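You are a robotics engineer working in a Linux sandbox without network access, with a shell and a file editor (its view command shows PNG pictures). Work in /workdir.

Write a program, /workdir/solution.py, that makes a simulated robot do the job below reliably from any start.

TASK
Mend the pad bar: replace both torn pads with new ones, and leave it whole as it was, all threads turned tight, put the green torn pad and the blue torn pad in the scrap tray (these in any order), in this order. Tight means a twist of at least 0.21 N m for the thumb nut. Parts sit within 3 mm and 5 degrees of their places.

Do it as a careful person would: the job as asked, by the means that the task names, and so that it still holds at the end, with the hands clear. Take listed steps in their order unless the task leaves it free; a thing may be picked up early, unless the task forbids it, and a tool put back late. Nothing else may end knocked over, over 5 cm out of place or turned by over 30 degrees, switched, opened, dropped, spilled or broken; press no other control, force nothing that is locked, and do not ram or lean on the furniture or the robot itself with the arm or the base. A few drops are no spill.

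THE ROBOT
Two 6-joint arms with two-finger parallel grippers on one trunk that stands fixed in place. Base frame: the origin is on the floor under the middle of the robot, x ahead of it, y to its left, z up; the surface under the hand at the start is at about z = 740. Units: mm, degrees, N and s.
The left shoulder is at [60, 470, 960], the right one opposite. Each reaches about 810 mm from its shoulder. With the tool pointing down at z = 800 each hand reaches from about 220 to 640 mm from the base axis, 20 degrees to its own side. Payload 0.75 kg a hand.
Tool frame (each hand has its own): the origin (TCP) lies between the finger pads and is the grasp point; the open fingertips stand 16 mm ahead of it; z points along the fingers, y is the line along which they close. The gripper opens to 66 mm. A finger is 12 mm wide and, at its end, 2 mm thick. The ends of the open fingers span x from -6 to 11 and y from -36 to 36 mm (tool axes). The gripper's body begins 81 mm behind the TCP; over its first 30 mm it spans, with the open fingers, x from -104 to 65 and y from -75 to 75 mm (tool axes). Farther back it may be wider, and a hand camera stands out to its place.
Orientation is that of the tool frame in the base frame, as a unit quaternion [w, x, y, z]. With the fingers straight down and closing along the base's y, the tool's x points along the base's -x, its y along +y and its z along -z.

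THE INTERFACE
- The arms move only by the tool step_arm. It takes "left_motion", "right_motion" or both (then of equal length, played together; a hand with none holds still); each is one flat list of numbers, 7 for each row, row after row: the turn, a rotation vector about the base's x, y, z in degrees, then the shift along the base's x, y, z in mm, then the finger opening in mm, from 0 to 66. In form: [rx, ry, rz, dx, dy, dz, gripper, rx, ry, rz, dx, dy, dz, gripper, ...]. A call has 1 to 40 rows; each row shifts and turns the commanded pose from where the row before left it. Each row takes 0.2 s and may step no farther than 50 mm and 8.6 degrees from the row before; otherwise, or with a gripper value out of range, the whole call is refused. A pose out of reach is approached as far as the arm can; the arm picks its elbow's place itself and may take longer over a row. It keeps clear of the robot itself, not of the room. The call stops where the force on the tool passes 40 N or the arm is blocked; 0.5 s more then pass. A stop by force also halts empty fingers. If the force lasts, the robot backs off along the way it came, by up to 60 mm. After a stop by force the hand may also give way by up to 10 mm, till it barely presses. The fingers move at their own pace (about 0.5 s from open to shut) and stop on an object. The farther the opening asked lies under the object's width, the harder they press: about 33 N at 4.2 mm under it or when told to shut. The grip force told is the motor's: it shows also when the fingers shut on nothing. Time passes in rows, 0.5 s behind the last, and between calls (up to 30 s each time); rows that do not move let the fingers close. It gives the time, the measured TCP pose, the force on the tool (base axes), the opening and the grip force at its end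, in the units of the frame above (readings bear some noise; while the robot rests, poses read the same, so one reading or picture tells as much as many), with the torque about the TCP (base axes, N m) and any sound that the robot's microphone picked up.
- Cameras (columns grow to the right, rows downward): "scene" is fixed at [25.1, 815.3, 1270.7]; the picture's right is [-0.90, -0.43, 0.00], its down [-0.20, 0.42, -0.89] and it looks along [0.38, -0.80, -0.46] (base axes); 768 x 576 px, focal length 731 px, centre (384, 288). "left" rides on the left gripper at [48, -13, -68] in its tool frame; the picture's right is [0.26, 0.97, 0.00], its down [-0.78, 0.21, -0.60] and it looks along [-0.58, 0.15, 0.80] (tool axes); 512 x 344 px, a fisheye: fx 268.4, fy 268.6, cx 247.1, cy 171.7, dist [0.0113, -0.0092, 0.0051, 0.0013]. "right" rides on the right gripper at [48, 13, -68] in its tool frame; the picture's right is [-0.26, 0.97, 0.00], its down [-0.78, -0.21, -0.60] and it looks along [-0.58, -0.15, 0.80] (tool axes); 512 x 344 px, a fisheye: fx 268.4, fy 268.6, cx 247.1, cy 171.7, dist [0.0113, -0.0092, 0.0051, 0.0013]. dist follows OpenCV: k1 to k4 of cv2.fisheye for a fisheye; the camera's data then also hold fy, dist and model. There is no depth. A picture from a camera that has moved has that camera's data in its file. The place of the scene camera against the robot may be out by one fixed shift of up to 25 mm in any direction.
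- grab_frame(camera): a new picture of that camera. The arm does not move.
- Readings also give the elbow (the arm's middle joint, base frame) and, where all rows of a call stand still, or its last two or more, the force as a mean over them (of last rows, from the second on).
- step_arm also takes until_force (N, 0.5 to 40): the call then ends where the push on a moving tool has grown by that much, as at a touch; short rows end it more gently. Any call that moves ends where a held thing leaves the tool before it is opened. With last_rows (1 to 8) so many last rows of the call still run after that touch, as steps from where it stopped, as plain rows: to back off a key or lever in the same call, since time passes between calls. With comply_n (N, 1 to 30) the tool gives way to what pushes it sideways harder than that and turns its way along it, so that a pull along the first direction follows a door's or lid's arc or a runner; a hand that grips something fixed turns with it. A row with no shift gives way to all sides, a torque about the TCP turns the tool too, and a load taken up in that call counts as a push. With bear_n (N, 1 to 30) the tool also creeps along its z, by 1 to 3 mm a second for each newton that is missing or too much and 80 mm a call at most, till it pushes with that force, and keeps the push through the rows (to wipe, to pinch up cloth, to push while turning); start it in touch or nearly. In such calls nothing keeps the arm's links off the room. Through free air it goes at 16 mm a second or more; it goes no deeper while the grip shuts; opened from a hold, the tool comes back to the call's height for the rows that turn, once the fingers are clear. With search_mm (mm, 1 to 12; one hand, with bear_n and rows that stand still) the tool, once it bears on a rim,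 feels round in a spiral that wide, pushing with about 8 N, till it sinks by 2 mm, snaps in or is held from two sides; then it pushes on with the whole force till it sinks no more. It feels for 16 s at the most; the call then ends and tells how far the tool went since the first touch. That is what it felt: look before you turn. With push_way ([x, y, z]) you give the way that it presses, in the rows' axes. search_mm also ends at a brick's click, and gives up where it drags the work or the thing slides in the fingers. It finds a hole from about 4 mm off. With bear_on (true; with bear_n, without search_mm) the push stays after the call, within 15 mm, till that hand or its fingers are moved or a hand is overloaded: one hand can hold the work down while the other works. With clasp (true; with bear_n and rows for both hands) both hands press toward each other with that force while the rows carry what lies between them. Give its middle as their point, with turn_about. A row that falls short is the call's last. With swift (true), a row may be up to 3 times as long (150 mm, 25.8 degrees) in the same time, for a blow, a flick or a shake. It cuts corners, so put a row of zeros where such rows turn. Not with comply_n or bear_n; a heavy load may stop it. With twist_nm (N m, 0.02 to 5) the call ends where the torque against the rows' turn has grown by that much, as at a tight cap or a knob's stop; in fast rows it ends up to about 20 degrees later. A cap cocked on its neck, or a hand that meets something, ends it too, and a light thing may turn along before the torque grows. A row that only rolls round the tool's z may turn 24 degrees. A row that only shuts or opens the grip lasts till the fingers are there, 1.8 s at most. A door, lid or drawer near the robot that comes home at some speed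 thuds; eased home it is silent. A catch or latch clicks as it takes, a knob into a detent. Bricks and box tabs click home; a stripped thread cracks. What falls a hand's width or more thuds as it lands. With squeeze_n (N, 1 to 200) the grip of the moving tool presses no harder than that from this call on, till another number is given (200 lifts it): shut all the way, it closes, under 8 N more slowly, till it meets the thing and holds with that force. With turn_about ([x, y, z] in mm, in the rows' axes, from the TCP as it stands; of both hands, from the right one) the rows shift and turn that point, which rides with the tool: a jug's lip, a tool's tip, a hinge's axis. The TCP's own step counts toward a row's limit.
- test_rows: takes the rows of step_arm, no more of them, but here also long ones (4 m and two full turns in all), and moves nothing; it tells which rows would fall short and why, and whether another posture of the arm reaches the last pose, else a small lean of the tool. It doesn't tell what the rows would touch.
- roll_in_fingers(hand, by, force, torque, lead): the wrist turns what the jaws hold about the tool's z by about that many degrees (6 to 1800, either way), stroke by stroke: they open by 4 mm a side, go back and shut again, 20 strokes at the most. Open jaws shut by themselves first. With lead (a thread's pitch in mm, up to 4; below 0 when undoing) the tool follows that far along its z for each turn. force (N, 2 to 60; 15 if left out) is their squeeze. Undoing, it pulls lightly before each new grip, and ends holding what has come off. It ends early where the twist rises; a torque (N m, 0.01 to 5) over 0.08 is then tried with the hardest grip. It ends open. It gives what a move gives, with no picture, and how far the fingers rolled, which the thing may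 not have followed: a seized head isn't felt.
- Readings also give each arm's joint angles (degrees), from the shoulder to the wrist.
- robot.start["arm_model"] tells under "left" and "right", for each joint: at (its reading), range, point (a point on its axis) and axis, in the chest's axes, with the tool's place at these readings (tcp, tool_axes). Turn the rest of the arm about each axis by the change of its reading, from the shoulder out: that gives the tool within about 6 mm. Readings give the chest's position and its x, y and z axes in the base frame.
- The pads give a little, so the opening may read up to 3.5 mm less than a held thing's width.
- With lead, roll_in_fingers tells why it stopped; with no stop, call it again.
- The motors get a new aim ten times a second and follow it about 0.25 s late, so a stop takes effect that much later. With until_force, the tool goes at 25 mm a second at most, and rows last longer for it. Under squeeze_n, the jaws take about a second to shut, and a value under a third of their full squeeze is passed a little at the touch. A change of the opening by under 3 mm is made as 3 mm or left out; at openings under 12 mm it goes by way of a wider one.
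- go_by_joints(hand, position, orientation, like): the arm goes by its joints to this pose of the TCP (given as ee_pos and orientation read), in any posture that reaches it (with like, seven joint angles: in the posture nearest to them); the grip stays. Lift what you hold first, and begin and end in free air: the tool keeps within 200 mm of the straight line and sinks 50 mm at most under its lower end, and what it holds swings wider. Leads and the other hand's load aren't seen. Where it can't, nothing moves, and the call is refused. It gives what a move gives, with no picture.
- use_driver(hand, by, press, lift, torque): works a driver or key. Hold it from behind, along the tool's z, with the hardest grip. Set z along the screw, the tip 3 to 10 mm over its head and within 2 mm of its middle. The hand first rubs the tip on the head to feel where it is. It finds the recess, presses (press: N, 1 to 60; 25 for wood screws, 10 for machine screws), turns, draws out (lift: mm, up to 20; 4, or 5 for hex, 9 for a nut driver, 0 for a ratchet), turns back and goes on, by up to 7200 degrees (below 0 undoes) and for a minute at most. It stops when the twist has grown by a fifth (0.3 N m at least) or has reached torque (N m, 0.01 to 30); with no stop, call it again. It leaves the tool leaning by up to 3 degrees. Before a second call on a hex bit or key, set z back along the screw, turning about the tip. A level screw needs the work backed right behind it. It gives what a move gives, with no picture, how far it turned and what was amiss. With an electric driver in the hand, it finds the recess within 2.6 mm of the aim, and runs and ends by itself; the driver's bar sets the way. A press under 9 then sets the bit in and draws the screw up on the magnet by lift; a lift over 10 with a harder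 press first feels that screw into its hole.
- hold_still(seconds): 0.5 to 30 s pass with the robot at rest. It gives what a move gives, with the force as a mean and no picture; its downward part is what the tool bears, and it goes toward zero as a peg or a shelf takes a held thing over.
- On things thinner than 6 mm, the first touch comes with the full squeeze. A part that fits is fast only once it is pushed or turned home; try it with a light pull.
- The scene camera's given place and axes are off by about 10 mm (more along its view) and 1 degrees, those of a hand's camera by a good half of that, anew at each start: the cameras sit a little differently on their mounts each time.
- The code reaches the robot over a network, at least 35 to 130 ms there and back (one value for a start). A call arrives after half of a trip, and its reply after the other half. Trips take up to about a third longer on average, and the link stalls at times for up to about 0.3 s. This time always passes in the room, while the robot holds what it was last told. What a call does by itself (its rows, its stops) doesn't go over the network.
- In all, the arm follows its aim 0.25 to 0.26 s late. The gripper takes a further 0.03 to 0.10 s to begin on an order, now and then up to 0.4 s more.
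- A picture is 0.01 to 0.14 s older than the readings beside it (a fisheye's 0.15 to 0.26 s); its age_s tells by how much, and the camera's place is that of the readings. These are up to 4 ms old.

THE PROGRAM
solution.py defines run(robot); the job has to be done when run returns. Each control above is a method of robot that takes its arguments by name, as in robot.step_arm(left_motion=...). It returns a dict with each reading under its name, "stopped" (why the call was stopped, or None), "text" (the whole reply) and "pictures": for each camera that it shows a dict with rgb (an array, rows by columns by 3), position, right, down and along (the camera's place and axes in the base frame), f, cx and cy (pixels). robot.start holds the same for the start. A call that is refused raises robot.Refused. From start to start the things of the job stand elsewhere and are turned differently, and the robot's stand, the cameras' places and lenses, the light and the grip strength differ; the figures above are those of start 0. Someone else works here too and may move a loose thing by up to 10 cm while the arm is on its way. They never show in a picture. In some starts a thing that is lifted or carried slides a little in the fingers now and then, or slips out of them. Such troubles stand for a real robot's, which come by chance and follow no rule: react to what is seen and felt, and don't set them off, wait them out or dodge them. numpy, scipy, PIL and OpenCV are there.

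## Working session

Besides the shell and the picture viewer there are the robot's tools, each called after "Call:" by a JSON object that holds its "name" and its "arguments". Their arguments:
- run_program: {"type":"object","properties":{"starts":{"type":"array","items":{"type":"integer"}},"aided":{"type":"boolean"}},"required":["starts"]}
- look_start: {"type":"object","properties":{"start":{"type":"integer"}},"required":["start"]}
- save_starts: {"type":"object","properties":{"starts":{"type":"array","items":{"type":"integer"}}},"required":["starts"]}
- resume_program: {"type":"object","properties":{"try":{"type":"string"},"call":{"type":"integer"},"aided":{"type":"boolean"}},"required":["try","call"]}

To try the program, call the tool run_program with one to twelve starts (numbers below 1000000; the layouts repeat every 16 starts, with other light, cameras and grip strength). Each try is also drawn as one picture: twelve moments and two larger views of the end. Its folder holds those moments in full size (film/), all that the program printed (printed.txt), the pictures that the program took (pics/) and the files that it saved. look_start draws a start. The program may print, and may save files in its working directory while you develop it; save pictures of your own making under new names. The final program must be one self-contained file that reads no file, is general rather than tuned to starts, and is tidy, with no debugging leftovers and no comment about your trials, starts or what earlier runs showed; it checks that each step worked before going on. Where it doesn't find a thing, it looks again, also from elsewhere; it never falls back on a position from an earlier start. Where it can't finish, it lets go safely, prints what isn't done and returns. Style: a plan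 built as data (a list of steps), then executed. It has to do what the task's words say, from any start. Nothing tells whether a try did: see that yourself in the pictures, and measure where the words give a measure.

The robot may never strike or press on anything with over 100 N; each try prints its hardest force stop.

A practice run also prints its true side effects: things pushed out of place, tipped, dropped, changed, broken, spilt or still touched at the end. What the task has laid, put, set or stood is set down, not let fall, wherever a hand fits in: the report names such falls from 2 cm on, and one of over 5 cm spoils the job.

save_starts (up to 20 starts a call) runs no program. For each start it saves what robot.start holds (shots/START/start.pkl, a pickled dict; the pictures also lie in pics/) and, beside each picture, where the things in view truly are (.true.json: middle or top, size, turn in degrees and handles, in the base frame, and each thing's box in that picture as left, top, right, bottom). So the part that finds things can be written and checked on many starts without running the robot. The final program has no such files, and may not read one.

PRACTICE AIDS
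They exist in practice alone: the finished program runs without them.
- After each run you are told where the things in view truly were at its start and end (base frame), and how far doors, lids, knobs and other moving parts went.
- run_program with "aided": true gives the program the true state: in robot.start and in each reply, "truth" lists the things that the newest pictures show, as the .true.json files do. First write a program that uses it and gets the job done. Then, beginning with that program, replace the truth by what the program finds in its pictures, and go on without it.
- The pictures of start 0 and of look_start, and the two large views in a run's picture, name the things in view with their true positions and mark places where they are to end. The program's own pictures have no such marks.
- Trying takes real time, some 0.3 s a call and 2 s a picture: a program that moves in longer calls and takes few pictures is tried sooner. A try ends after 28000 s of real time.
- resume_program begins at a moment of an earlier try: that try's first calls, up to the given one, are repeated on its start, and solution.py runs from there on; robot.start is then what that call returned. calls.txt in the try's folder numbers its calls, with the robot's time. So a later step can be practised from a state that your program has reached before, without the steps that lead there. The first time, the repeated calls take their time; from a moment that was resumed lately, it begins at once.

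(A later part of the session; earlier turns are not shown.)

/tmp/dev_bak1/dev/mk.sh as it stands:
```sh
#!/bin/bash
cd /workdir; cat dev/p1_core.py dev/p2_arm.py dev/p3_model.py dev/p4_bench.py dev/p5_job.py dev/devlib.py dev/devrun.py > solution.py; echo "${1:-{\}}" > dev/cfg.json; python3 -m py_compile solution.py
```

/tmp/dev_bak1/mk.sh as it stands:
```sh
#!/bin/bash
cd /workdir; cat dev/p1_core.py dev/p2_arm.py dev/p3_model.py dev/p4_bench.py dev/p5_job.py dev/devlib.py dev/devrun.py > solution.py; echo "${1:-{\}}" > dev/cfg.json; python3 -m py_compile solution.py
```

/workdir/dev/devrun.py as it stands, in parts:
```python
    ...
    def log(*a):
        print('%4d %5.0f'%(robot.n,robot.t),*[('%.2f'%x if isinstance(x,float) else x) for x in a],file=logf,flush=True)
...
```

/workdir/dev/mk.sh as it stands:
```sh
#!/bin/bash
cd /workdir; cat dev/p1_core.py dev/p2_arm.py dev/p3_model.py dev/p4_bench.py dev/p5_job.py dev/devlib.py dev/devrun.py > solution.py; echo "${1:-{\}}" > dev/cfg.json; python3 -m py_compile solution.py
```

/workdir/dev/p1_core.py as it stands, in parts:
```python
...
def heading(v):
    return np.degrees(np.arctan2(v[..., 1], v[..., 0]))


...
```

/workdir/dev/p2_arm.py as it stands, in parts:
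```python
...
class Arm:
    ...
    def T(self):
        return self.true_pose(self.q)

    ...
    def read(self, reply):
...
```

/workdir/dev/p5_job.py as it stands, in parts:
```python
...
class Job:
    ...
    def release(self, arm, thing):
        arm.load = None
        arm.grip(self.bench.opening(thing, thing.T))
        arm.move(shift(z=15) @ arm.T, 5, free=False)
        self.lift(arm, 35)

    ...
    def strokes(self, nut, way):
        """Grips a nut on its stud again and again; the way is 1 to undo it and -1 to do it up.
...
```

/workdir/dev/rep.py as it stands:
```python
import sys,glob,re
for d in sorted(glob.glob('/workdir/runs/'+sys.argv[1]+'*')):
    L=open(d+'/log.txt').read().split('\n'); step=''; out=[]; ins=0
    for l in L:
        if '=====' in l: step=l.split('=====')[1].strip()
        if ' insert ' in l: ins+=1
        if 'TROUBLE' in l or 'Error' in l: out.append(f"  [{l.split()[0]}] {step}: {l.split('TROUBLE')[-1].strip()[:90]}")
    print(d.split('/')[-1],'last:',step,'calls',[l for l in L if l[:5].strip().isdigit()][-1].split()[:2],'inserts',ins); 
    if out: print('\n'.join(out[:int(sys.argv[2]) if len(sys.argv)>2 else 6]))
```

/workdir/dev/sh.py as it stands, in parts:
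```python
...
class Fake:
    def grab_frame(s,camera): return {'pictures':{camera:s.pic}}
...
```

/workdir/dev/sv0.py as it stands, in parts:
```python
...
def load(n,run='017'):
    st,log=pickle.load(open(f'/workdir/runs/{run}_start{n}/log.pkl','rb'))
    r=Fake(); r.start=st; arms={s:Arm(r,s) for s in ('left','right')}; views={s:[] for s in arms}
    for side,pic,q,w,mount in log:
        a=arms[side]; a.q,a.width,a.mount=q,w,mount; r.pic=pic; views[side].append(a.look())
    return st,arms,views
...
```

```bash
cd /workdir; python3 dev/rep.py 042 10; grep -E "screw|=====|seat|TROUBLE|REFUSED|UNSEEN" runs/042_start58/log.txt | cut -c1-230 | sed -n 1,140p
```

```text
042_start48 last: 20 withdraw calls ['960', '1327'] inserts 12
  [380] 9 fit new green pad: the new green pad does not sit right
042_start58 last: 20 withdraw calls ['1299', '1988'] inserts 15
  [492] 8 fit new blue pad: the new blue pad does not sit right
  [613] 9 fit new green pad: the new green pad does not sit right
   0     0 ===== 0 survey
  82   118 ===== 1 unscrew left nut
  87   134 seat left nut [0.02 0.31 0.27] 0.48
 137   232 ===== 2 remove left spacer
 140   238 seat left spacer [0. 0. 0.] 0.00
 158   264 ===== 3 unscrew right nut
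 161   268 seat right nut [ 0.18 -0.22 -0.29] 0.39
 336   587 ===== 4 remove right spacer
 339   592 seat right spacer [0. 0. 0.] 0.00
 360   625 ===== 5 remove plate
 363   638 seat plate [0.02 0.48 0.13] 0.30
 386   668 ===== 6 remove torn green pad
 389   675 seat torn green pad [-0.15  0.32 -0.35] 1.76
 407   700 ===== 7 remove torn blue pad
 410   709 seat torn blue pad [-0.14 -0.2  -0.01] 1.30
 433   746 ===== 8 fit new blue pad
 492   854 seat new blue pad [ 2.75 -0.04  1.86] 4.22
 492   854 TROUBLE the new blue pad does not sit right
 498   863 seat new blue pad [3.07 0.19 1.42] 4.45
 542   923 seat new blue pad [ 0.1  -0.63 -0.39] 0.37
 542   923 ===== 9 fit new green pad
 613  1032 seat new green pad [-0.33 -1.71  0.8 ] 4.29
 613  1032 TROUBLE the new green pad does not sit right
 619  1040 seat new green pad [-0.04 -2.17  0.78] 5.48
 639  1064 seat new green pad [-0.97 -0.26 -0.78] 0.40
 639  1064 ===== 10 fit plate
 668  1105 seat plate [-1.07  1.34 -0.52] 0.28
 668  1105 ===== 11 fit left spacer
 704  1153 seat left spacer [0. 0. 0.] 0.00
 704  1153 ===== 12 fit right spacer
 725  1185 UNSEEN right spacer
 730  1191 seat right spacer [0. 0. 0.] 0.00
 730  1191 ===== 13 fit right nut
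 756  1230 seat right nut [ 0.4   0.99 -1.26] 0.09
 756  1230 ===== 14 start right nut
 759  1234 seat right nut [ 0.35  0.55 -2.  ] 0.19
 766  1244 screw 2305.42 29.80 [-0.17  2.07 18.89] [0.05 0.02 0.07]
 772  1253 screw 2245.42 29.80 [-0.26  2.1  19.4 ] [0.07 0.04 0.15]
 778  1262 screw 2185.42 29.80 [-0.31  3.2  20.21] [0.07 0.1  0.16]
 784  1271 screw 2125.42 29.80 [-0.38  3.61 20.38] [0.05 0.11 0.02]
 791  1282 screw 2065.42 29.80 [-0.37  3.27 16.92] [0.01 0.14 0.06]
 797  1290 screw 2005.42 29.80 [-0.13  2.04 19.98] [0.09 0.07 0.14]
 803  1299 screw 1945.42 29.80 [-0.14  3.08 20.18] [0.13 0.15 0.08]
 809  1308 screw 1885.42 29.80 [-0.11  2.09 20.36] [0.08 0.05 0.07]
 815  1317 screw 1825.42 29.80 [-0.37  2.94 20.18] [0.11 0.12 0.16]
 821  1325 screw 1765.42 29.80 [-0.34  2.73 20.65] [0.11 0.1  0.1 ]
 827  1334 screw 1705.42 29.80 [-0.37  2.82 20.13] [0.06 0.1  0.12]
 833  1343 screw 1645.42 29.80 [-0.43  2.31 19.95] [0.13 0.09 0.1 ]
 839  1352 screw 1585.42 29.80 [-0.2   2.25 19.84] [-0.04  0.11  0.12]
 845  1360 screw 1525.42 29.80 [-0.27  1.53 20.93] [0.06 0.04 0.27]
 851  1369 screw 1465.42 29.80 [-0.43  2.4  20.45] [0.05 0.12 0.15]
 857  1378 screw 1405.42 29.80 [-0.14  2.2  20.79] [0.13 0.12 0.14]
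 863  1387 screw 1345.42 29.80 [-0.31  2.17 20.74] [0.03 0.02 0.13]
 869  1396 screw 1285.42 29.80 [-0.46  2.47 20.23] [0.07 0.07 0.15]
 875  1405 screw 1225.42 29.80 [-0.21  1.83 20.8 ] [0.13 0.06 0.23]
 883  1418 screw 1165.42 29.80 [-0.47  3.92 16.87] [0.14 0.04 0.14]
 889  1426 screw 1105.42 29.80 [-0.27  2.52 19.91] [ 0.05 -0.04  0.14]
 895  1436 screw 1045.42 29.80 [-0.06  1.52 20.09] [0.06 0.1  0.12]
 901  1444 screw 985.42 29.60 [-0.14  2.92 19.65] [ 0.01 -0.05  0.07]
 907  1453 screw 925.42 29.60 [-0.32  2.5  20.84] [ 0.02 -0.08  0.11]
 913  1462 screw 865.42 29.60 [-0.07  1.46 21.39] [ 0.13 -0.03  0.12]
 920  1474 screw 805.42 29.40 [ 0.03  1.42 19.15] [ 0.13 -0.07  0.15]
 926  1483 screw 765.42 29.40 [-1.42  2.74 15.33] [-0.07 -0.06]
 931  1488 seat right nut [ 0.79 -0.28 -1.63] 0.39
 931  1488 ===== 15 fit left nut
 955  1521 seat left nut [-0.22  0.81 -0.78] 0.36
 955  1521 ===== 16 screw left nut
 958  1528 seat left nut [-0.2   0.41 -0.81] 0.10
 976  1548 screw 2088.64 29.80 [ 0.99  0.9  20.56] [0.09 0.1  0.03 0.13 0.1  0.12 0.15 0.12 0.05 0.11 0.09 0.08 0.14 0.11]
 994  1566 screw 1788.64 29.80 [ 0.15  0.69 21.09] [0.07 0.1  0.15 0.14 0.09 0.13 0.14 0.13 0.11 0.16 0.12 0.09 0.14 0.12 0.2 ]
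1012  1584 screw 1488.64 29.80 [ 0.74  0.98 21.84] [0.12 0.1  0.16 0.15 0.17 0.17 0.19 0.12 0.16 0.18 0.14 0.13 0.12 0.12 0.08]
1031  1605 screw 1188.64 29.80 [ 0.68  0.81 18.43] [0.12 0.14 0.13 0.17 0.12 0.07 0.16 0.13 0.1  0.17 0.11 0.14 0.14 0.17 0.1 ]
1049  1624 screw 888.64 29.80 [ 0.75  0.9  18.96] [0.12 0.12 0.18 0.11 0.18 0.11 0.15 0.07 0.11 0.11 0.08 0.14 0.19 0.14 0.14]
1067  1643 screw 588.64 29.80 [-0.33  0.71 19.56] [0.13 0.06 0.14 0.15 0.17 0.21 0.17 0.13 0.07 0.04 0.11 0.1  0.16 0.14 0.18]
1085  1662 screw 288.64 29.60 [-0.47  0.68 20.76] [ 0.07  0.17  0.14  0.18  0.2   0.16  0.19  0.12  0.17  0.11 -0.02  0.1   0.11  0.15  0.1 ]
1103  1681 screw 0 29.40 [-0.35  0.78 21.73] [0.11 0.11 0.13 0.09 0.17 0.2  0.12 0.12 0.07 0.09 0.12 0.12 0.17 0.18 0.16]
1117  1697 screw 0 29.00 [-0.03  1.24 21.5 ] [0.15 0.1  0.15 0.17 0.24 0.24 0.33 0.38 0.52 0.54 0.66]
1122  1702 seat left nut [-0.52  1.09 -1.55] 0.63
1122  1702 ===== 17 screw right nut
1125  1706 seat right nut [ 0.31  1.02 -2.56] 0.53
1131  1716 screw 756.76 29.80 [-0.33  3.5  17.43] [0.04]
1137  1726 screw 696.76 29.80 [-0.4   3.53 18.16] [0.01 0.08 0.05]
1143  1735 screw 636.76 29.80 [-0.28  3.12 19.06] [0.05 0.04 0.08]
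1149  1744 screw 576.76 29.80 [-0.01  2.65 19.16] [ 0.02 -0.05  0.1 ]
1155  1753 screw 516.76 29.80 [-0.49  2.17 19.87] [0.13 0.07 0.24]
1161  1762 screw 456.76 29.80 [-0.15  2.93 18.59] [0.08 0.13 0.15]
1167  1771 screw 396.76 29.80 [-0.18  3.06 18.84] [0.13 0.12 0.08]
1173  1780 screw 336.76 29.80 [-0.1   2.43 19.55] [0.11 0.16 0.1 ]
1179  1788 screw 276.76 29.60 [-0.08  3.03 19.2 ] [0.1  0.07 0.08]
1185  1797 screw 216.76 29.60 [-0.05  2.65 18.94] [0.22 0.18 0.18]
1192  1806 screw 156.76 29.60 [ 0.15  1.85 19.7 ] [0.19 0.32 0.22 0.54]
1198  1815 screw 96.76 29.60 [ 0.43  1.08 19.78] [0.22 0.26 0.48]
1204  1824 screw 36.76 29.60 [ 0.17  1.6  19.73] [0.21 0.28 0.56]
1209  1829 seat right nut [ 0.29  0.09 -0.65] 0.42
1209  1829 ===== 18 scrap torn green pad
1253  1906 ===== 19 scrap torn blue pad
1299  1988 ===== 20 withdraw
```

```bash
cd /workdir; ls runs/042_start58 | grep -v shot | head -40; cat runs/042_start58/printed.txt; cat dev/off.py; tail -5 runs/042_start58/calls.txt | cut -c1-200
```

```text
calls.txt
film
film.png
log.txt
pics
printed.txt
solution.py
step0.pkl
step1.pkl
step10.pkl
step11.pkl
step12.pkl
step13.pkl
step14.pkl
step15.pkl
step16.pkl
step17.pkl
step18.pkl
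step19.pkl
step2.pkl
step20.pkl
step21.pkl
step3.pkl
step4.pkl
step5.pkl
step6.pkl
step7.pkl
step8.pkl
step9.pkl
fit new blue pad: the new blue pad does not sit right
fit new green pad: the new green pad does not sit right
steps 21 real 1932 s
import os,sys
for f in ("p1_core","p2_arm","p3_model","p4_bench","p5_job","devlib"): exec(open(f'/workdir/dev/{f}.py').read())
def ortho(view,F,xs,ys,z,k=8,grid=5):
    x=np.arange(xs[1],xs[0],-1/k); y=np.arange(ys[1],ys[0],-1/k)
    P=np.dstack([*np.meshgrid(x,y,indexing='ij'),np.full((len(x),len(y)),z)])
    u=view.pixel(apply(F,P)).astype(np.float32)
    im=cv2.remap(np.ascontiguousarray(view.rgb[...,::-1]),u,None,cv2.INTER_CUBIC)
    im=(255*(im/255.)**.6).astype(np.uint8)
    for gx in range(int(np.ceil(xs[0]/grid))*grid,int(xs[1])+1,grid):
        for gy in range(int(np.ceil(ys[0]/grid))*grid,int(ys[1])+1,grid):
            cv2.circle(im,(int((ys[1]-gy)*k),int((xs[1]-gx)*k)),2 if gx==0 or gy==0 else 1,(0,0,255),-1)
    return im
def fingers(T,w): return [b for s in (1,-1) for b in placed(FINGERS[s],T@shift(y=s*w/2))]
1297 1985.0 s step_arm
1298 1986.5 s step_arm
1299 1987.9 s step_arm
1300 1992.6 s step_arm
1301 1993.4 s go_by_joints
```

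```bash
cd /workdir; cat > dev/nt.py <<'EOF'
import sys,glob,pickle
for d in sorted(glob.glob('/workdir/runs/'+sys.argv[1]+'*')):
    print(d); last={}
    for f in sorted(glob.glob(d+'/shot*.pkl')):
        for t in pickle.load(open(f,'rb'))['truth'] or []:
            if t['name']=='thumb nut':
                k=t['centre'][1]>last.setdefault('y',0) if 0 else None
                s=str({a:b for a,b in t.items() if a not in('box','name','size','camera')})
                key=round(t['centre'][1]/100)
                if last.get(key)!=s: print(f[-8:-4],s[:200])
                last[key]=s
EOF
python3 dev/nt.py 042 | head -120
```

```text
/workdir/runs/042_start48
0009 {'centre': [435.0, 342.0, 813.0], 'yaw': -90.0, 'tilt': 0, 'foot_top_z': [804.0, 823.0]}
0009 {'centre': [435.0, 58.0, 813.0], 'yaw': -90.0, 'tilt': 0, 'foot_top_z': [804.0, 823.0]}
0127 {'centre': [435.0, 341.0, 837.0], 'yaw': 121.0, 'tilt': 0, 'foot_top_z': [827.0, 846.0]}
0130 {'centre': [436.0, 340.0, 853.0], 'yaw': 120.0, 'tilt': 0, 'foot_top_z': [844.0, 863.0]}
0133 {'centre': [496.0, 438.0, 793.0], 'yaw': 71.0, 'tilt': 1, 'foot_top_z': [783.0, 803.0]}
0140 {'centre': [497.0, 437.0, 749.0], 'yaw': 70.0, 'tilt': 0, 'foot_top_z': [740.0, 759.0]}
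0203 {'centre': [434.0, 58.0, 837.0], 'yaw': 91.0, 'tilt': 1, 'foot_top_z': [828.0, 847.0]}
0206 {'centre': [434.0, 57.0, 854.0], 'yaw': 91.0, 'tilt': 1, 'foot_top_z': [844.0, 864.0]}
0209 {'centre': [324.0, 197.0, 796.0], 'yaw': 27.0, 'tilt': 1, 'foot_top_z': [786.0, 805.0]}
0216 {'centre': [323.0, 193.0, 749.0], 'yaw': 26.0, 'tilt': 0, 'foot_top_z': [740.0, 759.0]}
0514 {'centre': [320.0, 196.0, 774.0], 'yaw': 26.0, 'tilt': 1, 'foot_top_z': [764.0, 783.0]}
0517 {'centre': [435.0, 60.0, 861.0], 'yaw': 0.0, 'tilt': 0, 'foot_top_z': [852.0, 871.0]}
0523 {'centre': [435.0, 58.0, 821.0], 'yaw': 0.0, 'tilt': 0, 'foot_top_z': [811.0, 830.0]}
0635 {'centre': [435.0, 58.0, 815.0], 'yaw': -130.0, 'tilt': 0, 'foot_top_z': [806.0, 825.0]}
0647 {'centre': [496.0, 436.0, 775.0], 'yaw': 69.0, 'tilt': 2, 'foot_top_z': [765.0, 785.0]}
0650 {'centre': [435.0, 343.0, 861.0], 'yaw': -30.0, 'tilt': 0, 'foot_top_z': [851.0, 871.0]}
0656 {'centre': [435.0, 342.0, 821.0], 'yaw': -30.0, 'tilt': 0, 'foot_top_z': [811.0, 830.0]}
0817 {'centre': [435.0, 342.0, 813.0], 'yaw': 130.0, 'tilt': 0, 'foot_top_z': [804.0, 823.0]}
0871 {'centre': [435.0, 58.0, 813.0], 'yaw': -2.0, 'tilt': 0, 'foot_top_z': [804.0, 823.0]}
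/workdir/runs/042_start58
0009 {'centre': [535.0, 292.0, 813.0], 'yaw': -90.0, 'tilt': 0, 'foot_top_z': [804.0, 823.0]}
0009 {'centre': [535.0, 8.0, 813.0], 'yaw': -90.0, 'tilt': 0, 'foot_top_z': [804.0, 823.0]}
0124 {'centre': [537.0, 291.0, 837.0], 'yaw': 119.0, 'tilt': 1, 'foot_top_z': [827.0, 847.0]}
0127 {'centre': [540.0, 290.0, 855.0], 'yaw': 119.0, 'tilt': 1, 'foot_top_z': [845.0, 865.0]}
0130 {'centre': [538.0, 400.0, 794.0], 'yaw': 55.0, 'tilt': 2, 'foot_top_z': [784.0, 804.0]}
0137 {'centre': [539.0, 400.0, 749.0], 'yaw': 54.0, 'tilt': 0, 'foot_top_z': [740.0, 759.0]}
0323 {'centre': [536.0, 5.0, 839.0], 'yaw': -1.0, 'tilt': 2, 'foot_top_z': [829.0, 850.0]}
0326 {'centre': [535.0, 2.0, 858.0], 'yaw': -1.0, 'tilt': 3, 'foot_top_z': [848.0, 869.0]}
0329 {'centre': [419.0, 143.0, 792.0], 'yaw': -90.0, 'tilt': 2, 'foot_top_z': [781.0, 802.0]}
0336 {'centre': [417.0, 139.0, 749.0], 'yaw': -88.0, 'tilt': 0, 'foot_top_z': [740.0, 759.0]}
0741 {'centre': [416.0, 139.0, 774.0], 'yaw': -88.0, 'tilt': 2, 'foot_top_z': [764.0, 784.0]}
0744 {'centre': [533.0, 7.0, 866.0], 'yaw': -150.0, 'tilt': 1, 'foot_top_z': [856.0, 876.0]}
0751 {'centre': [535.0, 8.0, 821.0], 'yaw': -150.0, 'tilt': 0, 'foot_top_z': [811.0, 830.0]}
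0931 {'centre': [535.0, 8.0, 815.0], 'yaw': 55.0, 'tilt': 0, 'foot_top_z': [806.0, 825.0]}
0942 {'centre': [539.0, 400.0, 772.0], 'yaw': 54.0, 'tilt': 1, 'foot_top_z': [762.0, 782.0]}
0945 {'centre': [535.0, 291.0, 862.0], 'yaw': 30.0, 'tilt': 1, 'foot_top_z': [852.0, 872.0]}
0950 {'centre': [535.0, 292.0, 821.0], 'yaw': 30.0, 'tilt': 0, 'foot_top_z': [812.0, 831.0]}
0955 {'centre': [535.0, 292.0, 821.0], 'yaw': 30.0, 'tilt': 0, 'foot_top_z': [811.0, 830.0]}
1122 {'centre': [535.0, 292.0, 813.0], 'yaw': 44.0, 'tilt': 0, 'foot_top_z': [804.0, 823.0]}
1209 {'centre': [535.0, 8.0, 813.0], 'yaw': -171.0, 'tilt': 0, 'foot_top_z': [804.0, 823.0]}
```

```bash
cd /workdir; cat > dev/x8.py <<'EOF'
nut=job.things['right nut']
def ty():
    v=robot.grab_frame(camera=arm.side)
    ts=[t for t in v['truth'] if t['name']=='thumb nut' and t['centre'][1]<100]
    return ts and (ts[0]['yaw'],ts[0]['foot_top_z'])
k=0
for arm,turn,arc in job.strokes(nut,-1):
    k+=1
    if nut.undone<330: log('grip',arm.width,heading(arm.T[:3,1]),ty(),arm.torque)
    while arc>1:
        step=min(20 if nut.undone>330 else 10,arc); turn(step); arc-=step
        if nut.undone<330: log('  ',nut.undone,arm.width,heading(arm.T[:3,1]),ty(),arm.torque,arm.force,robot.last['text'].count('crack'))
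    if k>14: break
job.release(arm,nut); log(ty())
EOF
dev/mk.sh '{"resume":"042_start58/step17","exec":"/workdir/dev/x8.py"}'; python3 -c "
import pickle;exec(open('/workdir/dev/off.py').read());print(pickle.load(open('/workdir/runs/042_start58/step17.pkl','rb'))['n'])"; sed -n 1120,1126p runs/042_start58/calls.txt; cat runs/042_start58/calls.txt | head -3
```

```text
1122
1120 1700.7 s step_arm
1121 1701.5 s step_arm
1122 1701.7 s grab_frame
1123 1705.4 s step_arm
1124 1706.2 s go_by_joints
1125 1706.3 s grab_frame
1126 1707.9 s step_arm
1 5.1 s step_arm
2 5.9 s go_by_joints
3 11.0 s step_arm
```

Call:
{"name": "resume_program", "arguments": {"try": "042_start58", "call": 1122, "aided": true}}

```text
start 58: the program ran to its end; ended at 1866 s after 163 calls; force stops 0; side effects: none; picture: runs/043_start58/film.png
truly, at the start (base frame, mm): silicone pad middle [448.0, -95.0, 763.0], turned 129.0 degrees; silicone pad middle [535.0, 182.0, 783.0], turned -90.0 degrees; silicone pad middle [535.0, 118.0, 783.0], turned -90.0 degrees; silicone pad middle [470.0, -235.0, 763.0], turned -51.0 degrees; clamp plate middle [535.0, 150.0, 776.0], turned -90.0 degrees; steel spacer middle [535.0, 292.0, 792.0], turned -90.0 degrees; steel spacer middle [535.0, 8.0, 792.0], turned -90.0 degrees; thumb nut middle [535.0, 292.0, 813.0], turned -90.0 degrees; thumb nut middle [535.0, 8.0, 813.0], turned -90.0 degrees; torn pad middle [535.0, 246.0, 783.0], turned -90.0 degrees; torn pad middle [535.0, 54.0, 783.0], turned -90.0 degrees; scrap tray top [610.0, -175.0, 744.0], turned -90.0 degrees; scrap tray middle [610.0, -175.0, 755.0], turned -90.0 degrees
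truly, at the end (base frame, mm): silicone pad middle [534.0, 246.0, 783.0], turned 90.0 degrees; silicone pad middle [535.0, 182.0, 783.0], turned -90.0 degrees; silicone pad middle [535.0, 118.0, 783.0], turned -90.0 degrees; silicone pad middle [535.0, 53.0, 783.0], turned -90.0 degrees; clamp plate middle [535.0, 150.0, 776.0], turned -90.0 degrees; steel spacer middle [535.0, 292.0, 792.0], turned -121.0 degrees; steel spacer middle [535.0, 8.0, 792.0], turned 119.0 degrees; thumb nut middle [535.0, 292.0, 813.0], turned 44.0 degrees; thumb nut middle [535.0, 8.0, 813.0], turned -171.0 degrees; scrap tray top [610.0, -175.0, 744.0], turned -90.0 degrees; scrap tray middle [610.0, -175.0, 755.0], turned -90.0 degrees; pad bar leaflet middle [832.0, 147.0, 873.0], turned -92.0 degrees
```

```bash
cd /workdir; grep -v -E "refit|localise" runs/043_start58/log.txt | cut -c1-200
```

```text
1125  1706 seat right nut [ 0.97  0.88 -2.98] 0.18
1177  1783    315.33 29.80 53.44 (-38.0, [804.0, 823.0]) 0.08 [ 12.9 -15.5  -1.3] 0
1179  1784    305.33 29.80 43.13 (-48.0, [804.0, 823.0]) 0.05 [  9.7 -10.7  -2.4] 0
1181  1785    295.33 29.80 33.15 (-58.0, [804.0, 823.0]) 0.08 [-14.7  13.5   1.8] 0
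1183  1787    285.33 29.80 23.15 (-68.0, [804.0, 823.0]) 0.15 [-16.9  13.9   2.3] 0
1185  1788    275.33 29.80 13.30 (-78.0, [804.0, 823.0]) 0.32 [-16.5  12.7   2.3] 0
1189  1793 grip 29.80 73.03 (-78.0, [804.0, 823.0]) -0.12
1191  1794    265.33 29.80 63.34 (-88.0, [804.0, 823.0]) 0.14 [ 12.9 -15.8  -2.9] 0
1193  1795    255.33 29.60 53.45 (-98.0, [804.0, 823.0]) 0.12 [ 12.4 -15.9  -3.5] 0
1195  1796    245.33 29.80 43.39 (-108.0, [804.0, 823.0]) 0.17 [ 11.2 -12.8  -1.9] 0
1197  1798    235.33 29.80 33.16 (-118.0, [804.0, 823.0]) 0.19 [-14.6  12.6   1.2] 0
1199  1799    225.33 29.80 23.52 (-127.0, [804.0, 823.0]) 0.27 [-15.8  12.8   1.9] 0
1201  1800    215.33 29.80 13.54 (-137.0, [804.0, 823.0]) 0.27 [-17.5  12.6   1.9] 0
1205  1805 grip 29.80 73.16 (-137.0, [804.0, 823.0]) -0.11
1207  1806    205.33 29.80 63.46 (-147.0, [804.0, 823.0]) 0.13 [ 11.6 -15.4  -1.6] 0
1209  1807    195.33 29.80 53.28 (-157.0, [804.0, 823.0]) 0.17 [ 11.  -14.4  -1.5] 0
1211  1808    185.33 29.80 43.82 (-166.0, [804.0, 823.0]) 0.31 [ 7.6 -9.7 -2.9] 0
1213  1810    175.33 29.80 33.47 (-171.0, [804.0, 823.0]) 0.37 [-12.8   9.9   2.3] 0
1215  1811    165.33 29.20 23.37 (-171.0, [804.0, 823.0]) 0.34 [-17.3  13.4   2.2] 0
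1217  1812    155.33 29.60 13.97 (-171.0, [804.0, 823.0]) 0.54 [-17.1  10.5   2.4] 0
1221  1817 grip 29.60 73.07 (-171.0, [804.0, 823.0]) 0.02
1223  1818    145.33 29.80 63.82 (-171.0, [804.0, 823.0]) 0.27 [ 14.1 -17.3  -1.8] 0
1225  1820    135.33 29.20 53.69 (-171.0, [804.0, 823.0]) 0.32 [ 12.9 -16.6  -2.6] 0
1227  1821    125.33 29.60 44.12 (-171.0, [804.0, 823.0]) 0.52 [  8.7 -10.6  -2. ] 0
1229  1822    115.33 29.80 33.62 (-171.0, [804.0, 823.0]) 0.38 [-15.6  12.6   2. ] 0
1231  1823    105.33 29.20 23.31 (-171.0, [804.0, 823.0]) 0.39 [-14.5  11.2   2.3] 0
1233  1824    95.33 29.60 14.03 (-171.0, [804.0, 823.0]) 0.54 [-14.7  10.1   0.9] 0
1237  1829 grip 29.60 73.10 (-171.0, [804.0, 823.0]) -0.03
1239  1831    85.33 29.80 63.73 (-171.0, [804.0, 823.0]) 0.35 [ 14.5 -17.4  -2.1] 0
1241  1832    75.33 29.20 53.76 (-171.0, [804.0, 823.0]) 0.33 [ 14.3 -17.6  -3.3] 0
1243  1833    65.33 29.60 43.99 (-171.0, [804.0, 823.0]) 0.55 [ 13.  -15.6  -3.6] 0
1245  1834    55.33 29.80 33.81 (-171.0, [804.0, 823.0]) 0.38 [-13.2  10.3   1.3] 0
1247  1836    45.33 29.20 23.45 (-171.0, [804.0, 823.0]) 0.33 [-15.2  11.8   2.6] 0
1249  1837    35.33 29.60 13.86 (-171.0, [804.0, 823.0]) 0.58 [-15.1  10.4   1.3] 0
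1253  1842 grip 29.60 73.15 (-171.0, [804.0, 823.0]) 0.04
1255  1843    25.33 29.80 63.94 (-171.0, [804.0, 823.0]) 0.38 [ 12.3 -17.1  -0.8] 0
1257  1844    15.33 29.20 53.55 (-171.0, [804.0, 823.0]) 0.29 [ 13.8 -17.1  -1. ] 0
1259  1845    5.33 29.60 43.90 (-171.0, [804.0, 823.0]) 0.50 [ 12.5 -15.1  -1.2] 0
1261  1846    0 29.80 33.24 (-171.0, [804.0, 823.0]) 0.32 [-14.   11.8   1.3] 0
1263  1848    0 29.20 23.42 (-171.0, [804.0, 823.0]) 0.37 [-13.3  10.7   1.1] 0
1265  1849    0 29.60 13.91 (-171.0, [804.0, 823.0]) 0.61 [-13.8   9.8   1.5] 0
1269  1854 grip 29.60 73.07 (-171.0, [804.0, 823.0]) 0.05
1271  1855    0 29.80 63.74 (-171.0, [804.0, 823.0]) 0.39 [ 13.6 -17.9  -1.7] 0
1273  1856    0 29.20 53.70 (-171.0, [804.0, 823.0]) 0.36 [ 13.6 -16.8  -2.1] 0
1275  1858    0 29.60 43.70 (-171.0, [804.0, 823.0]) 0.50 [ 11.1 -13.8  -2.3] 0
1277  1859    0 29.80 33.44 (-171.0, [804.0, 823.0]) 0.38 [-13.5  11.5   1.8] 0
1279  1860    0 29.20 23.41 (-171.0, [804.0, 823.0]) 0.36 [-14.7  10.6   2. ] 0
1281  1861    0 29.60 14.03 (-171.0, [804.0, 823.0]) 0.55 [-16.4  11.5   2.2] 0
1285  1866 (-171.0, [804.0, 823.0])
```

```bash
cd /workdir; for d in runs/03[0-9]* runs/04*; do a=$(ls -tr $d/shot*.pkl 2>/dev/null | head -1); b=$(ls -t $d/shot*.pkl 2>/dev/null| head -1); [ -n "$a" ] && echo $d $(date -r $a +%H:%M) $(date -r $b +%H:%M) $(wc -l < $d/calls.txt) $(tail -1 $d/printed.txt | cut -c1-80); done; df -h /workdir | tail -1; du -sh runs; free -m; nproc
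```

```text
runs/033_start36 22:02 22:05 409 7 shut [-0.06 0.14 -0.1 ] top [ 1.24 -0.61 13.22 -0.04] plate [ 0.84 -1.05 16.1
runs/034_start34 22:10 22:13 422 7 shut [ 0.71 1.4 -0.18] top [ 0.44 -1.41 14.19 -0.2 ] plate [ 0.79 -1.19 15.5
runs/035_start44 22:22 22:24 401
runs/036_start48 22:38 22:42 209 steps 3 real 262 s
runs/036_start49 22:38 22:42 205 steps 3 real 264 s
runs/036_start50 22:38 22:41 129 steps 1 real 178 s
runs/036_start53 22:38 22:40 130 steps 1 real 174 s
runs/036_start54 22:38 22:41 127 steps 1 real 172 s
runs/036_start56 22:38 22:45 361 steps 3 real 448 s
runs/036_start58 22:38 22:54 853 steps 12 real 962 s
runs/036_start61 22:38 22:40 157 steps 0 real 160 s
runs/039_start58 23:10 23:11 702
runs/040_start48 23:14 23:23 516 steps 11 real 537 s
runs/040_start58 23:14 23:26 680 steps 13 real 700 s
runs/042_start48 23:38 23:59 962 steps 21 real 1251 s
runs/042_start58 23:38 00:10 1301 steps 21 real 1932 s
runs/043_start58 00:36 00:36 1285
/dev/vda        252G  3.2G   78G   4% /
1.8G	runs
               total        used        free      shared  buff/cache   available
Mem:            3984         303        3736          13         136        3681
Swap:              0           0           0
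2
```

```bash
cd /workdir; awk '/===== 8 /,/===== 10 /' runs/042_start58/log.txt | grep -E "insert|seat|hold new|TROUBLE|take" | cut -c1-200; awk '/===== 8 /,/===== 10 /' runs/042_start48/log.txt | grep -E "insert|seat|hold new|TROUBLE|take" | cut -c1-200
```

```text
 441   767 take new blue pad right [ 1.08  0.22  1.97  0.08  0.05 -0.09]
 446   772 hold new blue pad [-0.18 -0.63  2.54 -0.3   3.02 -0.31]
 449   776 hold new blue pad [-0.03 -0.16 -0.11  0.5  -0.49 -0.07]
 471   820 take new blue pad left [ 0.02 -0.58  1.73 -0.08  0.07 -0.01]
 476   825 hold new blue pad [-0.26  1.07  0.47 -1.79 -0.61 -0.74]
 480   837 hold new blue pad [-0.09  1.14  0.26 -1.83 -0.23 -0.55]
 487   848 hold new blue pad [-0.54  0.48  1.02 -1.07 -0.34 -0.09]
 487   848 insert new blue pad [-0.13  1.48  7.97] [ 1.56 -0.16  3.19] [ 2.76 -0.15  1.35  0.22 -0.76 -0.34]
 492   854 seat new blue pad [ 2.75 -0.04  1.86] 4.22
 492   854 TROUBLE the new blue pad does not sit right
 498   863 seat new blue pad [3.07 0.19 1.42] 4.45
 501   868 take new blue pad left [-0.    0.55 -0.76  0.33  0.27  0.19]
 506   874 hold new blue pad [ 0.05  0.91  2.11 -0.83  1.96 -0.03]
 509   879 hold new blue pad [ 0.17 -0.67  1.09  1.54  0.74 -0.44]
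 522   897 take new blue pad left [ 0.86 -0.32  1.94  0.09 -0.26 -0.04]
 527   901 hold new blue pad [ 0.08 -0.53  0.04  0.52 -0.25  0.15]
 530   906 hold new blue pad [ 0.36  1.11  0.35 -2.5   1.28 -0.89]
 537   918 hold new blue pad [ 0.11 -0.21  0.15  0.28  0.24  0.17]
 537   918 insert new blue pad [ 0.2  -0.1   8.02] [-0.35 -0.56  0.96] [ 1.42 -0.53  0.54  0.91 -2.57 -0.29]
 542   923 seat new blue pad [ 0.1  -0.63 -0.39] 0.37
 551   945 take new green pad right [-0.24 -1.12 -1.62 -0.15  0.21  0.04]
 556   950 hold new green pad [-0.87 -0.81  1.54  0.65  1.28 -0.13]
 559   953 hold new green pad [-0.9  -0.88  1.24  0.74  0.78 -0.11]
 576   984 take new green pad left [0.38 0.38 1.57 0.07 0.02 0.05]
 581   989 hold new green pad [0.01 0.75 0.88 0.06 1.7  0.13]
 584   995 hold new green pad [0.08 0.72 0.75 0.09 1.58 0.08]
 591  1006 hold new green pad [ 0.54  0.8   0.7  -0.09  2.75  0.59]
 591  1006 insert new green pad [1.68 0.46 9.07] [1.77 0.5  2.89] [ 1.89  0.82  2.86  0.96 -1.88 -0.39]
 594  1009 hold new green pad [0.09 0.57 0.75 0.45 1.67 0.39]
 598  1013 hold new green pad [0.77 0.49 0.63 0.67 3.27 1.67]
 598  1013 insert new green pad [-0.28 -0.18  7.01] [-0.38 -0.37  2.46] [-1.41  0.13  2.8   1.38 -1.09 -1.21]
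 601  1016 hold new green pad [-0.62  0.31  0.19 -0.69 -1.19 -1.37]
 608  1027 hold new green pad [-0.63  0.03  0.02 -0.43 -1.73 -1.74]
 608  1027 insert new green pad [-0.4  -0.87  7.99] [ 0.21 -0.88  0.89] [-0.38 -1.61  1.37 -0.69 -0.72  0.25]
 613  1032 seat new green pad [-0.33 -1.71  0.8 ] 4.29
 613  1032 TROUBLE the new green pad does not sit right
 619  1040 seat new green pad [-0.04 -2.17  0.78] 5.48
 622  1046 take new green pad left [ 0.18 -0.19  0.04 -0.1   0.05 -0.  ]
 627  1050 hold new green pad [0.32 0.58 0.78 0.59 1.61 0.06]
 630  1053 hold new green pad [0.31 0.58 0.73 0.51 1.52 0.06]
 634  1058 hold new green pad [-0.02  0.74  0.26 -0.17  0.37 -0.44]
 634  1058 insert new green pad [-0.3  -0.38  7.93] [-0.58 -0.85 -1.67] [-0.49 -1.08 -0.97 -1.32 -1.27  0.48]
 639  1064 seat new green pad [-0.97 -0.26 -0.78] 0.40
 315   526 take new blue pad right [ 0.99  0.69  0.81  0.13 -0.21 -0.19]
 320   531 hold new blue pad [-1.12 -0.61  0.96  0.12  2.08 -0.3 ]
 323   534 hold new blue pad [-1.05 -0.61  1.11 -0.17  3.11 -0.45]
 338   560 take new blue pad left [ 0.4  -0.52  1.08 -0.08 -0.   -0.1 ]
 343   565 hold new blue pad [ 0.26  0.58  2.65 -0.52  1.45 -0.09]
 346   570 hold new blue pad [ 0.3   0.55  2.62 -0.48  1.29 -0.07]
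 350   575 hold new blue pad [-0.1   0.26  2.64 -0.09  0.1  -1.54]
 350   575 insert new blue pad [-0.03 -0.3   8.75] [-0.39 -0.32 -0.44] [-0.74 -0.54 -0.99 -0.65  1.97  1.02]
 355   580 seat new blue pad [-0.32 -0.21 -0.76] 0.82
 362   594 take new green pad left [-0.15 -0.42  0.17  0.   -0.08  0.15]
 367   598 hold new green pad [-1.68  0.56  2.18 -0.49  2.53 -0.22]
 370   604 hold new green pad [-1.64  0.71  1.55 -1.12  1.66 -0.16]
 375   612 hold new green pad [-1.59  0.68  1.29 -0.98  1.65 -0.1 ]
 375   612 insert new green pad [-0.14  0.01  8.07] [ 0.32 -0.8   1.92] [-0.45 -1.12  1.4  -0.71  0.04  0.52]
 380   617 seat new green pad [-0.89 -1.56  1.83] 3.45
 380   617 TROUBLE the new green pad does not sit right
 386   625 seat new green pad [-0.59 -2.11  1.71] 5.53
 389   630 take new green pad left [-0.75  1.03 -0.39  0.   -0.07  0.25]
 394   635 hold new green pad [0.07 0.39 1.28 0.18 2.75 0.17]
 397   638 hold new green pad [ 0.07  0.51  1.07 -0.2   2.32  0.09]
 404   648 hold new green pad [ 0.07  0.03  0.82  0.62  1.93 -1.88]
 404   648 insert new green pad [ 0.52 -0.69  7.75] [ 0.58  0.14 -0.82] [-0.69 -0.32 -1.22 -0.46  1.04  1.82]
 409   653 seat new green pad [-0.34  0.48 -0.46] 0.18
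```

```bash
cd /workdir; grep -l -i -E "left the|slip|leaves|fell|thud|dropped" runs/*/printed.txt runs/*/log.txt runs/*/calls.txt 2>/dev/null; grep -h -i -E "left the|slip|leaves|fell|thud|dropped" runs/*/printed.txt runs/*/log.txt runs/*/calls.txt 2>/dev/null | cut -c1-260 | head -30; ls runs
```

```text
runs/008_start12/printed.txt
runs/018_start28/printed.txt
runs/018_start31/printed.txt
runs/021_start31/printed.txt
runs/024_start31/printed.txt
runs/025_start31/printed.txt
runs/026_start34/printed.txt
runs/026_start36/printed.txt
runs/026_start39/printed.txt
runs/026_start44/printed.txt
runs/018_start28/log.txt
runs/018_start31/log.txt
runs/026_start34/log.txt
runs/026_start36/log.txt
runs/026_start39/log.txt
runs/026_start44/log.txt
2 720 stopped in row 6 (left hand): the held thing left the tool; the commanded pose is now the measured one None w 29.7 0.0 dq -117.5 [-0.14 -0.09  5.43] [16.8   4.12 11.72] [15.94  6.18 14.68] m [ 0.09 -0.03 -0.11] f [ 1.1  0.6 -5.4] t 62.0 0
FAILED 10 ('fit', 'plate') 392 Trouble('the left arm was stopped in row 22 (left hand): the held thing left the tool; the commanded pose is now the measured one')
FAILED 5 ('remove', 'plate') 241 Trouble('the left arm was stopped in row 15 (left hand): the held thing left the tool; the commanded pose is now the measured one')
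the left arm was stopped in row 36 (left hand): the held thing left the tool; the commanded pose is now the measured one [386.29  81.82 846.84] , 0.01]
stopped in row 36 (left hand): the held thing left the tool; the commanded pose is now the measured one
the left arm was stopped in row 12 (left hand): the held thing left the tool; the commanded pose is now the measured one [322.54 346.53 861.21]
the left arm was stopped in row 10 (left hand): the held thing left the tool; the commanded pose is now the measured one [324.54 368.02 847.73]
remove plate: the left arm stopped: the held thing left the tool
remove plate: the left arm stopped: the held thing left the tool
remove plate: the left arm stopped: the held thing left the tool
fit plate: the left arm stopped: the held thing left the tool
<run_path>.Trouble: the left arm was stopped in row 22 (left hand): the held thing left the tool; the commanded pose is now the measured one
<run_path>.Trouble: the left arm was stopped in row 15 (left hand): the held thing left the tool; the commanded pose is now the measured one
 252   455 TROUBLE the left arm stopped: the held thing left the tool
 247   451 TROUBLE the left arm stopped: the held thing left the tool
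 238   429 TROUBLE the left arm stopped: the held thing left the tool
 360   586 TROUBLE the left arm stopped: the held thing left the tool
002_start10
003_start12
004_start15
004_start6
004_start9
005_start12
006_start12
006_start9
007_start12
008_start12
009_start12
010_start12
011_start12
012_start12
013_start12
014_start12
015_start12
016_start12
016_start9
017_start16
017_start17
017_start18
017_start19
017_start20
017_start21
017_start22
017_start23
018_start28
018_start31
019_start31
020_start31
021_start31
022_start31
023_start31
024_start31
025_start31
026_start32
026_start34
026_start36
026_start37
026_start38
026_start39
026_start41
026_start44
027_start36
028_start36
029_start36
030_start34
030_start36
030_start39
031_start34
032_start38
033_start36
034_start34
035_start44
036_start48
036_start49
036_start50
036_start53
036_start54
036_start56
036_start58
036_start61
037_start58
038_start58
039_start58
040_start48
040_start58
041_start48
042_start48
042_start58
043_start58
```

```bash
cd /workdir; for r in 018_start28 018_start31 026_start34 026_start36 026_start39 026_start44; do echo == $r; grep -B12 -A2 "left the tool" runs/$r/log.txt | grep -v -E "^ +File|localise|^    " | cut -c1-170 | tail -9; done; for r in 021 024 025; do cat runs/${r}_start31/printed.txt | cut -c1-200 | head -20; done
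```

```text
== 018_start28
<run_path>.Trouble: the left arm was stopped in row 22 (left hand): the held thing left the tool; the commanded pose is now the measured one

== 018_start31
<run_path>.Trouble: the left arm was stopped in row 15 (left hand): the held thing left the tool; the commanded pose is now the measured one

== 026_start34
 234   412 ===== 5 remove plate
 238   428     refit plate 0.00 216 0.85 [-0.05 -0.56  0.07  0.24  0.61  0.01]
 238   428 seat plate [-0.11 -0.54  0.07] 0.65
 244   439 take plate left [ 2.56 -0.97  0.73 -0.12 -0.32 -0.01]
 249   446     refit plate 0.00 325 0.83 [ 1.75 -1.57  2.03  4.7  -0.14  0.61]
 249   446 hold plate [-1.38  1.74 -1.93 -0.13  4.69 -0.7 ]
 250   448 TROUBLE the left arm stopped: the force on the tool passed its limit at 40 N (the readings are from after the stop)
 251   450 TROUBLE there is no place for the plate
 252   455 TROUBLE the left arm stopped: the held thing left the tool
== 026_start36
 227   406     refit right spacer 0.00 42 0.76 [-0.42 -0.36  0.5  -0.02 -0.29 -0.18]
 227   406 hold right spacer [ 0.49  0.15 -0.51  0.26 -0.12  0.17]
 229   410 down right spacer [-0.97 -0.15 -0.21 -0.16  0.17  0.26] [-10.4  -7.5   6.5]
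 234   415     find right spacer 0.68 46 0.98 [ 0.57 -0.17 -0.8  -0.04 -0.   -1.12]
 234   415 ===== 5 remove plate
 238   432     refit plate 0.00 270 0.87 [ 0.01 -0.65  0.32  0.36  0.37  0.07]
 238   432 seat plate [-0.02 -0.61  0.32] 0.52
 245   445 take plate left [ 0.71 -0.41  0.77 -0.22 -0.11 -0.39]
 247   451 TROUBLE the left arm stopped: the held thing left the tool
== 026_start39
 221   388     refit right spacer 0.00 39 0.83 [-0.05  0.    0.   -0.08  0.13 -0.08]
 221   388 hold right spacer [ 0.04  0.06 -0.01 -0.06  0.14  0.09]
 223   392 down right spacer [ 0.41  1.22 -0.11  0.13 -0.18  0.17] [-4.7 -5.3  7.7]
 228   397     find right spacer 0.67 42 1.00 [ 0.84  0.62 -0.19 -0.02  0.01 -0.54]
 228   397 ===== 5 remove plate
 232   416     refit plate 0.00 245 0.81 [-0.09  0.78 -0.   -0.14  0.02  0.01]
 232   416 seat plate [-0.09  0.77 -0.  ] 0.14
 236   424 take plate left [-0.4   1.07  1.73  0.15  0.13  0.1 ]
 238   429 TROUBLE the left arm stopped: the held thing left the tool
== 026_start44
 342   557    in [ 0.22 -0.99 -1.9   0.09 -0.17 -0.17] [ 0.7 -1.3  8.8]
 347   561     refit new green pad 0.00 134 0.86 [-0.51  0.05 -0.56  0.56  0.95 -0.2 ]
 347   561 seat new green pad [-0.63  0.13 -0.56] 1.10
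 347   561 ===== 10 fit plate
 350   571     find plate 0.53 315 0.87 [ 0.62  1.19 -1.56 -0.61  0.43  0.55]
 354   578 take plate left [ 0.46  1.23 -0.46 -0.15 -0.14 -0.02]
 359   582     refit plate 0.00 375 0.85 [ 0.52  0.94 -1.71 -0.54  0.38 -0.08]
 359   582 hold plate [-1.    0.25  1.71  0.08  0.66  0.07]
 360   586 TROUBLE the left arm stopped: the held thing left the tool
0 out [ 1.3  -0.03 -0.42  1.13 -0.11 -0.03] 53.5
0 back [-0.05  0.   -0.16  0.83  0.21 -0.03] 53.5
1 out [ 0.06 -0.01  0.13 -0.63 -0.2   0.02] 53.5
1 back [ 0.03  0.01 -0.08  0.51  0.19 -0.03] 53.5
2 out [-0.11 -0.    2.65 -0.57 -0.18 -0.03] 53.5
2 back [-0.71 -0.24 -0.22 -0.44  0.4  -0.14] 53.5
3 out [ 0.66  0.23  0.31  0.15 -0.41  0.14] 53.5
the left arm was stopped in row 36 (left hand): the held thing left the tool; the commanded pose is now the measured one [386.29  81.82 846.84] , 0.01]
left_width: 0.0
left_finger_force: 25.8
left_joint angles: [48.9, 35.4, 0.0, 78.7, 1.7, 65.7, -39.9]
left_elbow: [206.1, 301.9, 1169.8]
right_ee_pos: [273.7, -436.8, 902.0]
right_orientation: [-0.122, -0.005, 0.992, -0.021]
right_force: [0.8, 0.6, -0.3]
right_moment: [-0.02, 0.0, 0.03]
right_width: 36.4
right_finger_force: 0.0
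right_joint angles: [9.1, -7.8, 0.0, 132.3, -0.3, 69.8, 8.6]
right_elbow: [78.0, -467.1, 1264.7]
0 428.3 [-1.2  -0.09  4.2  -1.21  0.21 -0.1 ] [ 0.68  0.04 13.18] 53.5 [ 0.4  0.8 -3.9]
1 432.6 [ 1.25  0.02 -0.34  1.34  0.05  0.  ] [ 1.93  0.06 12.85] 53.5 [-5.8  5.1 -1.4]
2 436.4 [-1.14 -0.01  0.36 -1.32 -0.03  0.01] [ 0.79  0.05 13.21] 53.5 [ 2.5 -0.3 -4.3]
3 440.2 [ 0.44 -0.01 -0.11  0.47  0.05 -0.  ] [ 1.22  0.04 13.1 ] 53.5 [-9.4 10.4 -2.2]
the left arm was stopped in row 12 (left hand): the held thing left the tool; the commanded pose is now the measured one [322.54 346.53 861.21]
0 426.3 [ 0.08 -0.07 -0.69 -0.07 -0.2   0.07] [ 3.72  0.06 22.16] 45.0 [-2.6  2.3 -1.7]
1 430.8 [-0.08  0.11  0.67  0.3   0.35  0.05] [ 3.64  0.17 22.82] 45.0 [-3.7  5.7 -1.1]
2 435.0 [-0.16  0.05  5.21 -0.64 -0.29 -0.14] [ 3.47  0.22 28.03] 45.0 [-3.9  0.1 -1.9]
3 439.6 [-0.12 -0.08  0.7   0.74  0.16  0.13] [ 3.35  0.14 28.73] 45.0 [-3.   2.4 -0.2]
4 444.1 [ 0.11  0.07 -0.71 -0.66 -0.2  -0.09] [ 3.46  0.2  28.02] 45.0 [ 2.5 -0.5 -2.5]
5 448.6 [-0.13 -0.11  0.68  0.79  0.1   0.13] [ 3.33  0.09 28.7 ] 45.0 [-3.1  2.1  0.4]
6 453.3 [ 0.13  0.11 -0.66 -0.83  0.   -0.1 ] [ 3.46  0.21 28.04] 45.0 [-3.2  1.5 -1.2]
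7 457.8 [-0.11 -0.07  0.59  0.66  0.06  0.1 ] [ 3.35  0.14 28.63] 45.0 [ 0.2 -0.9 -0.3]
the left arm was stopped in row 10 (left hand): the held thing left the tool; the commanded pose is now the measured one [324.54 368.02 847.73]
```

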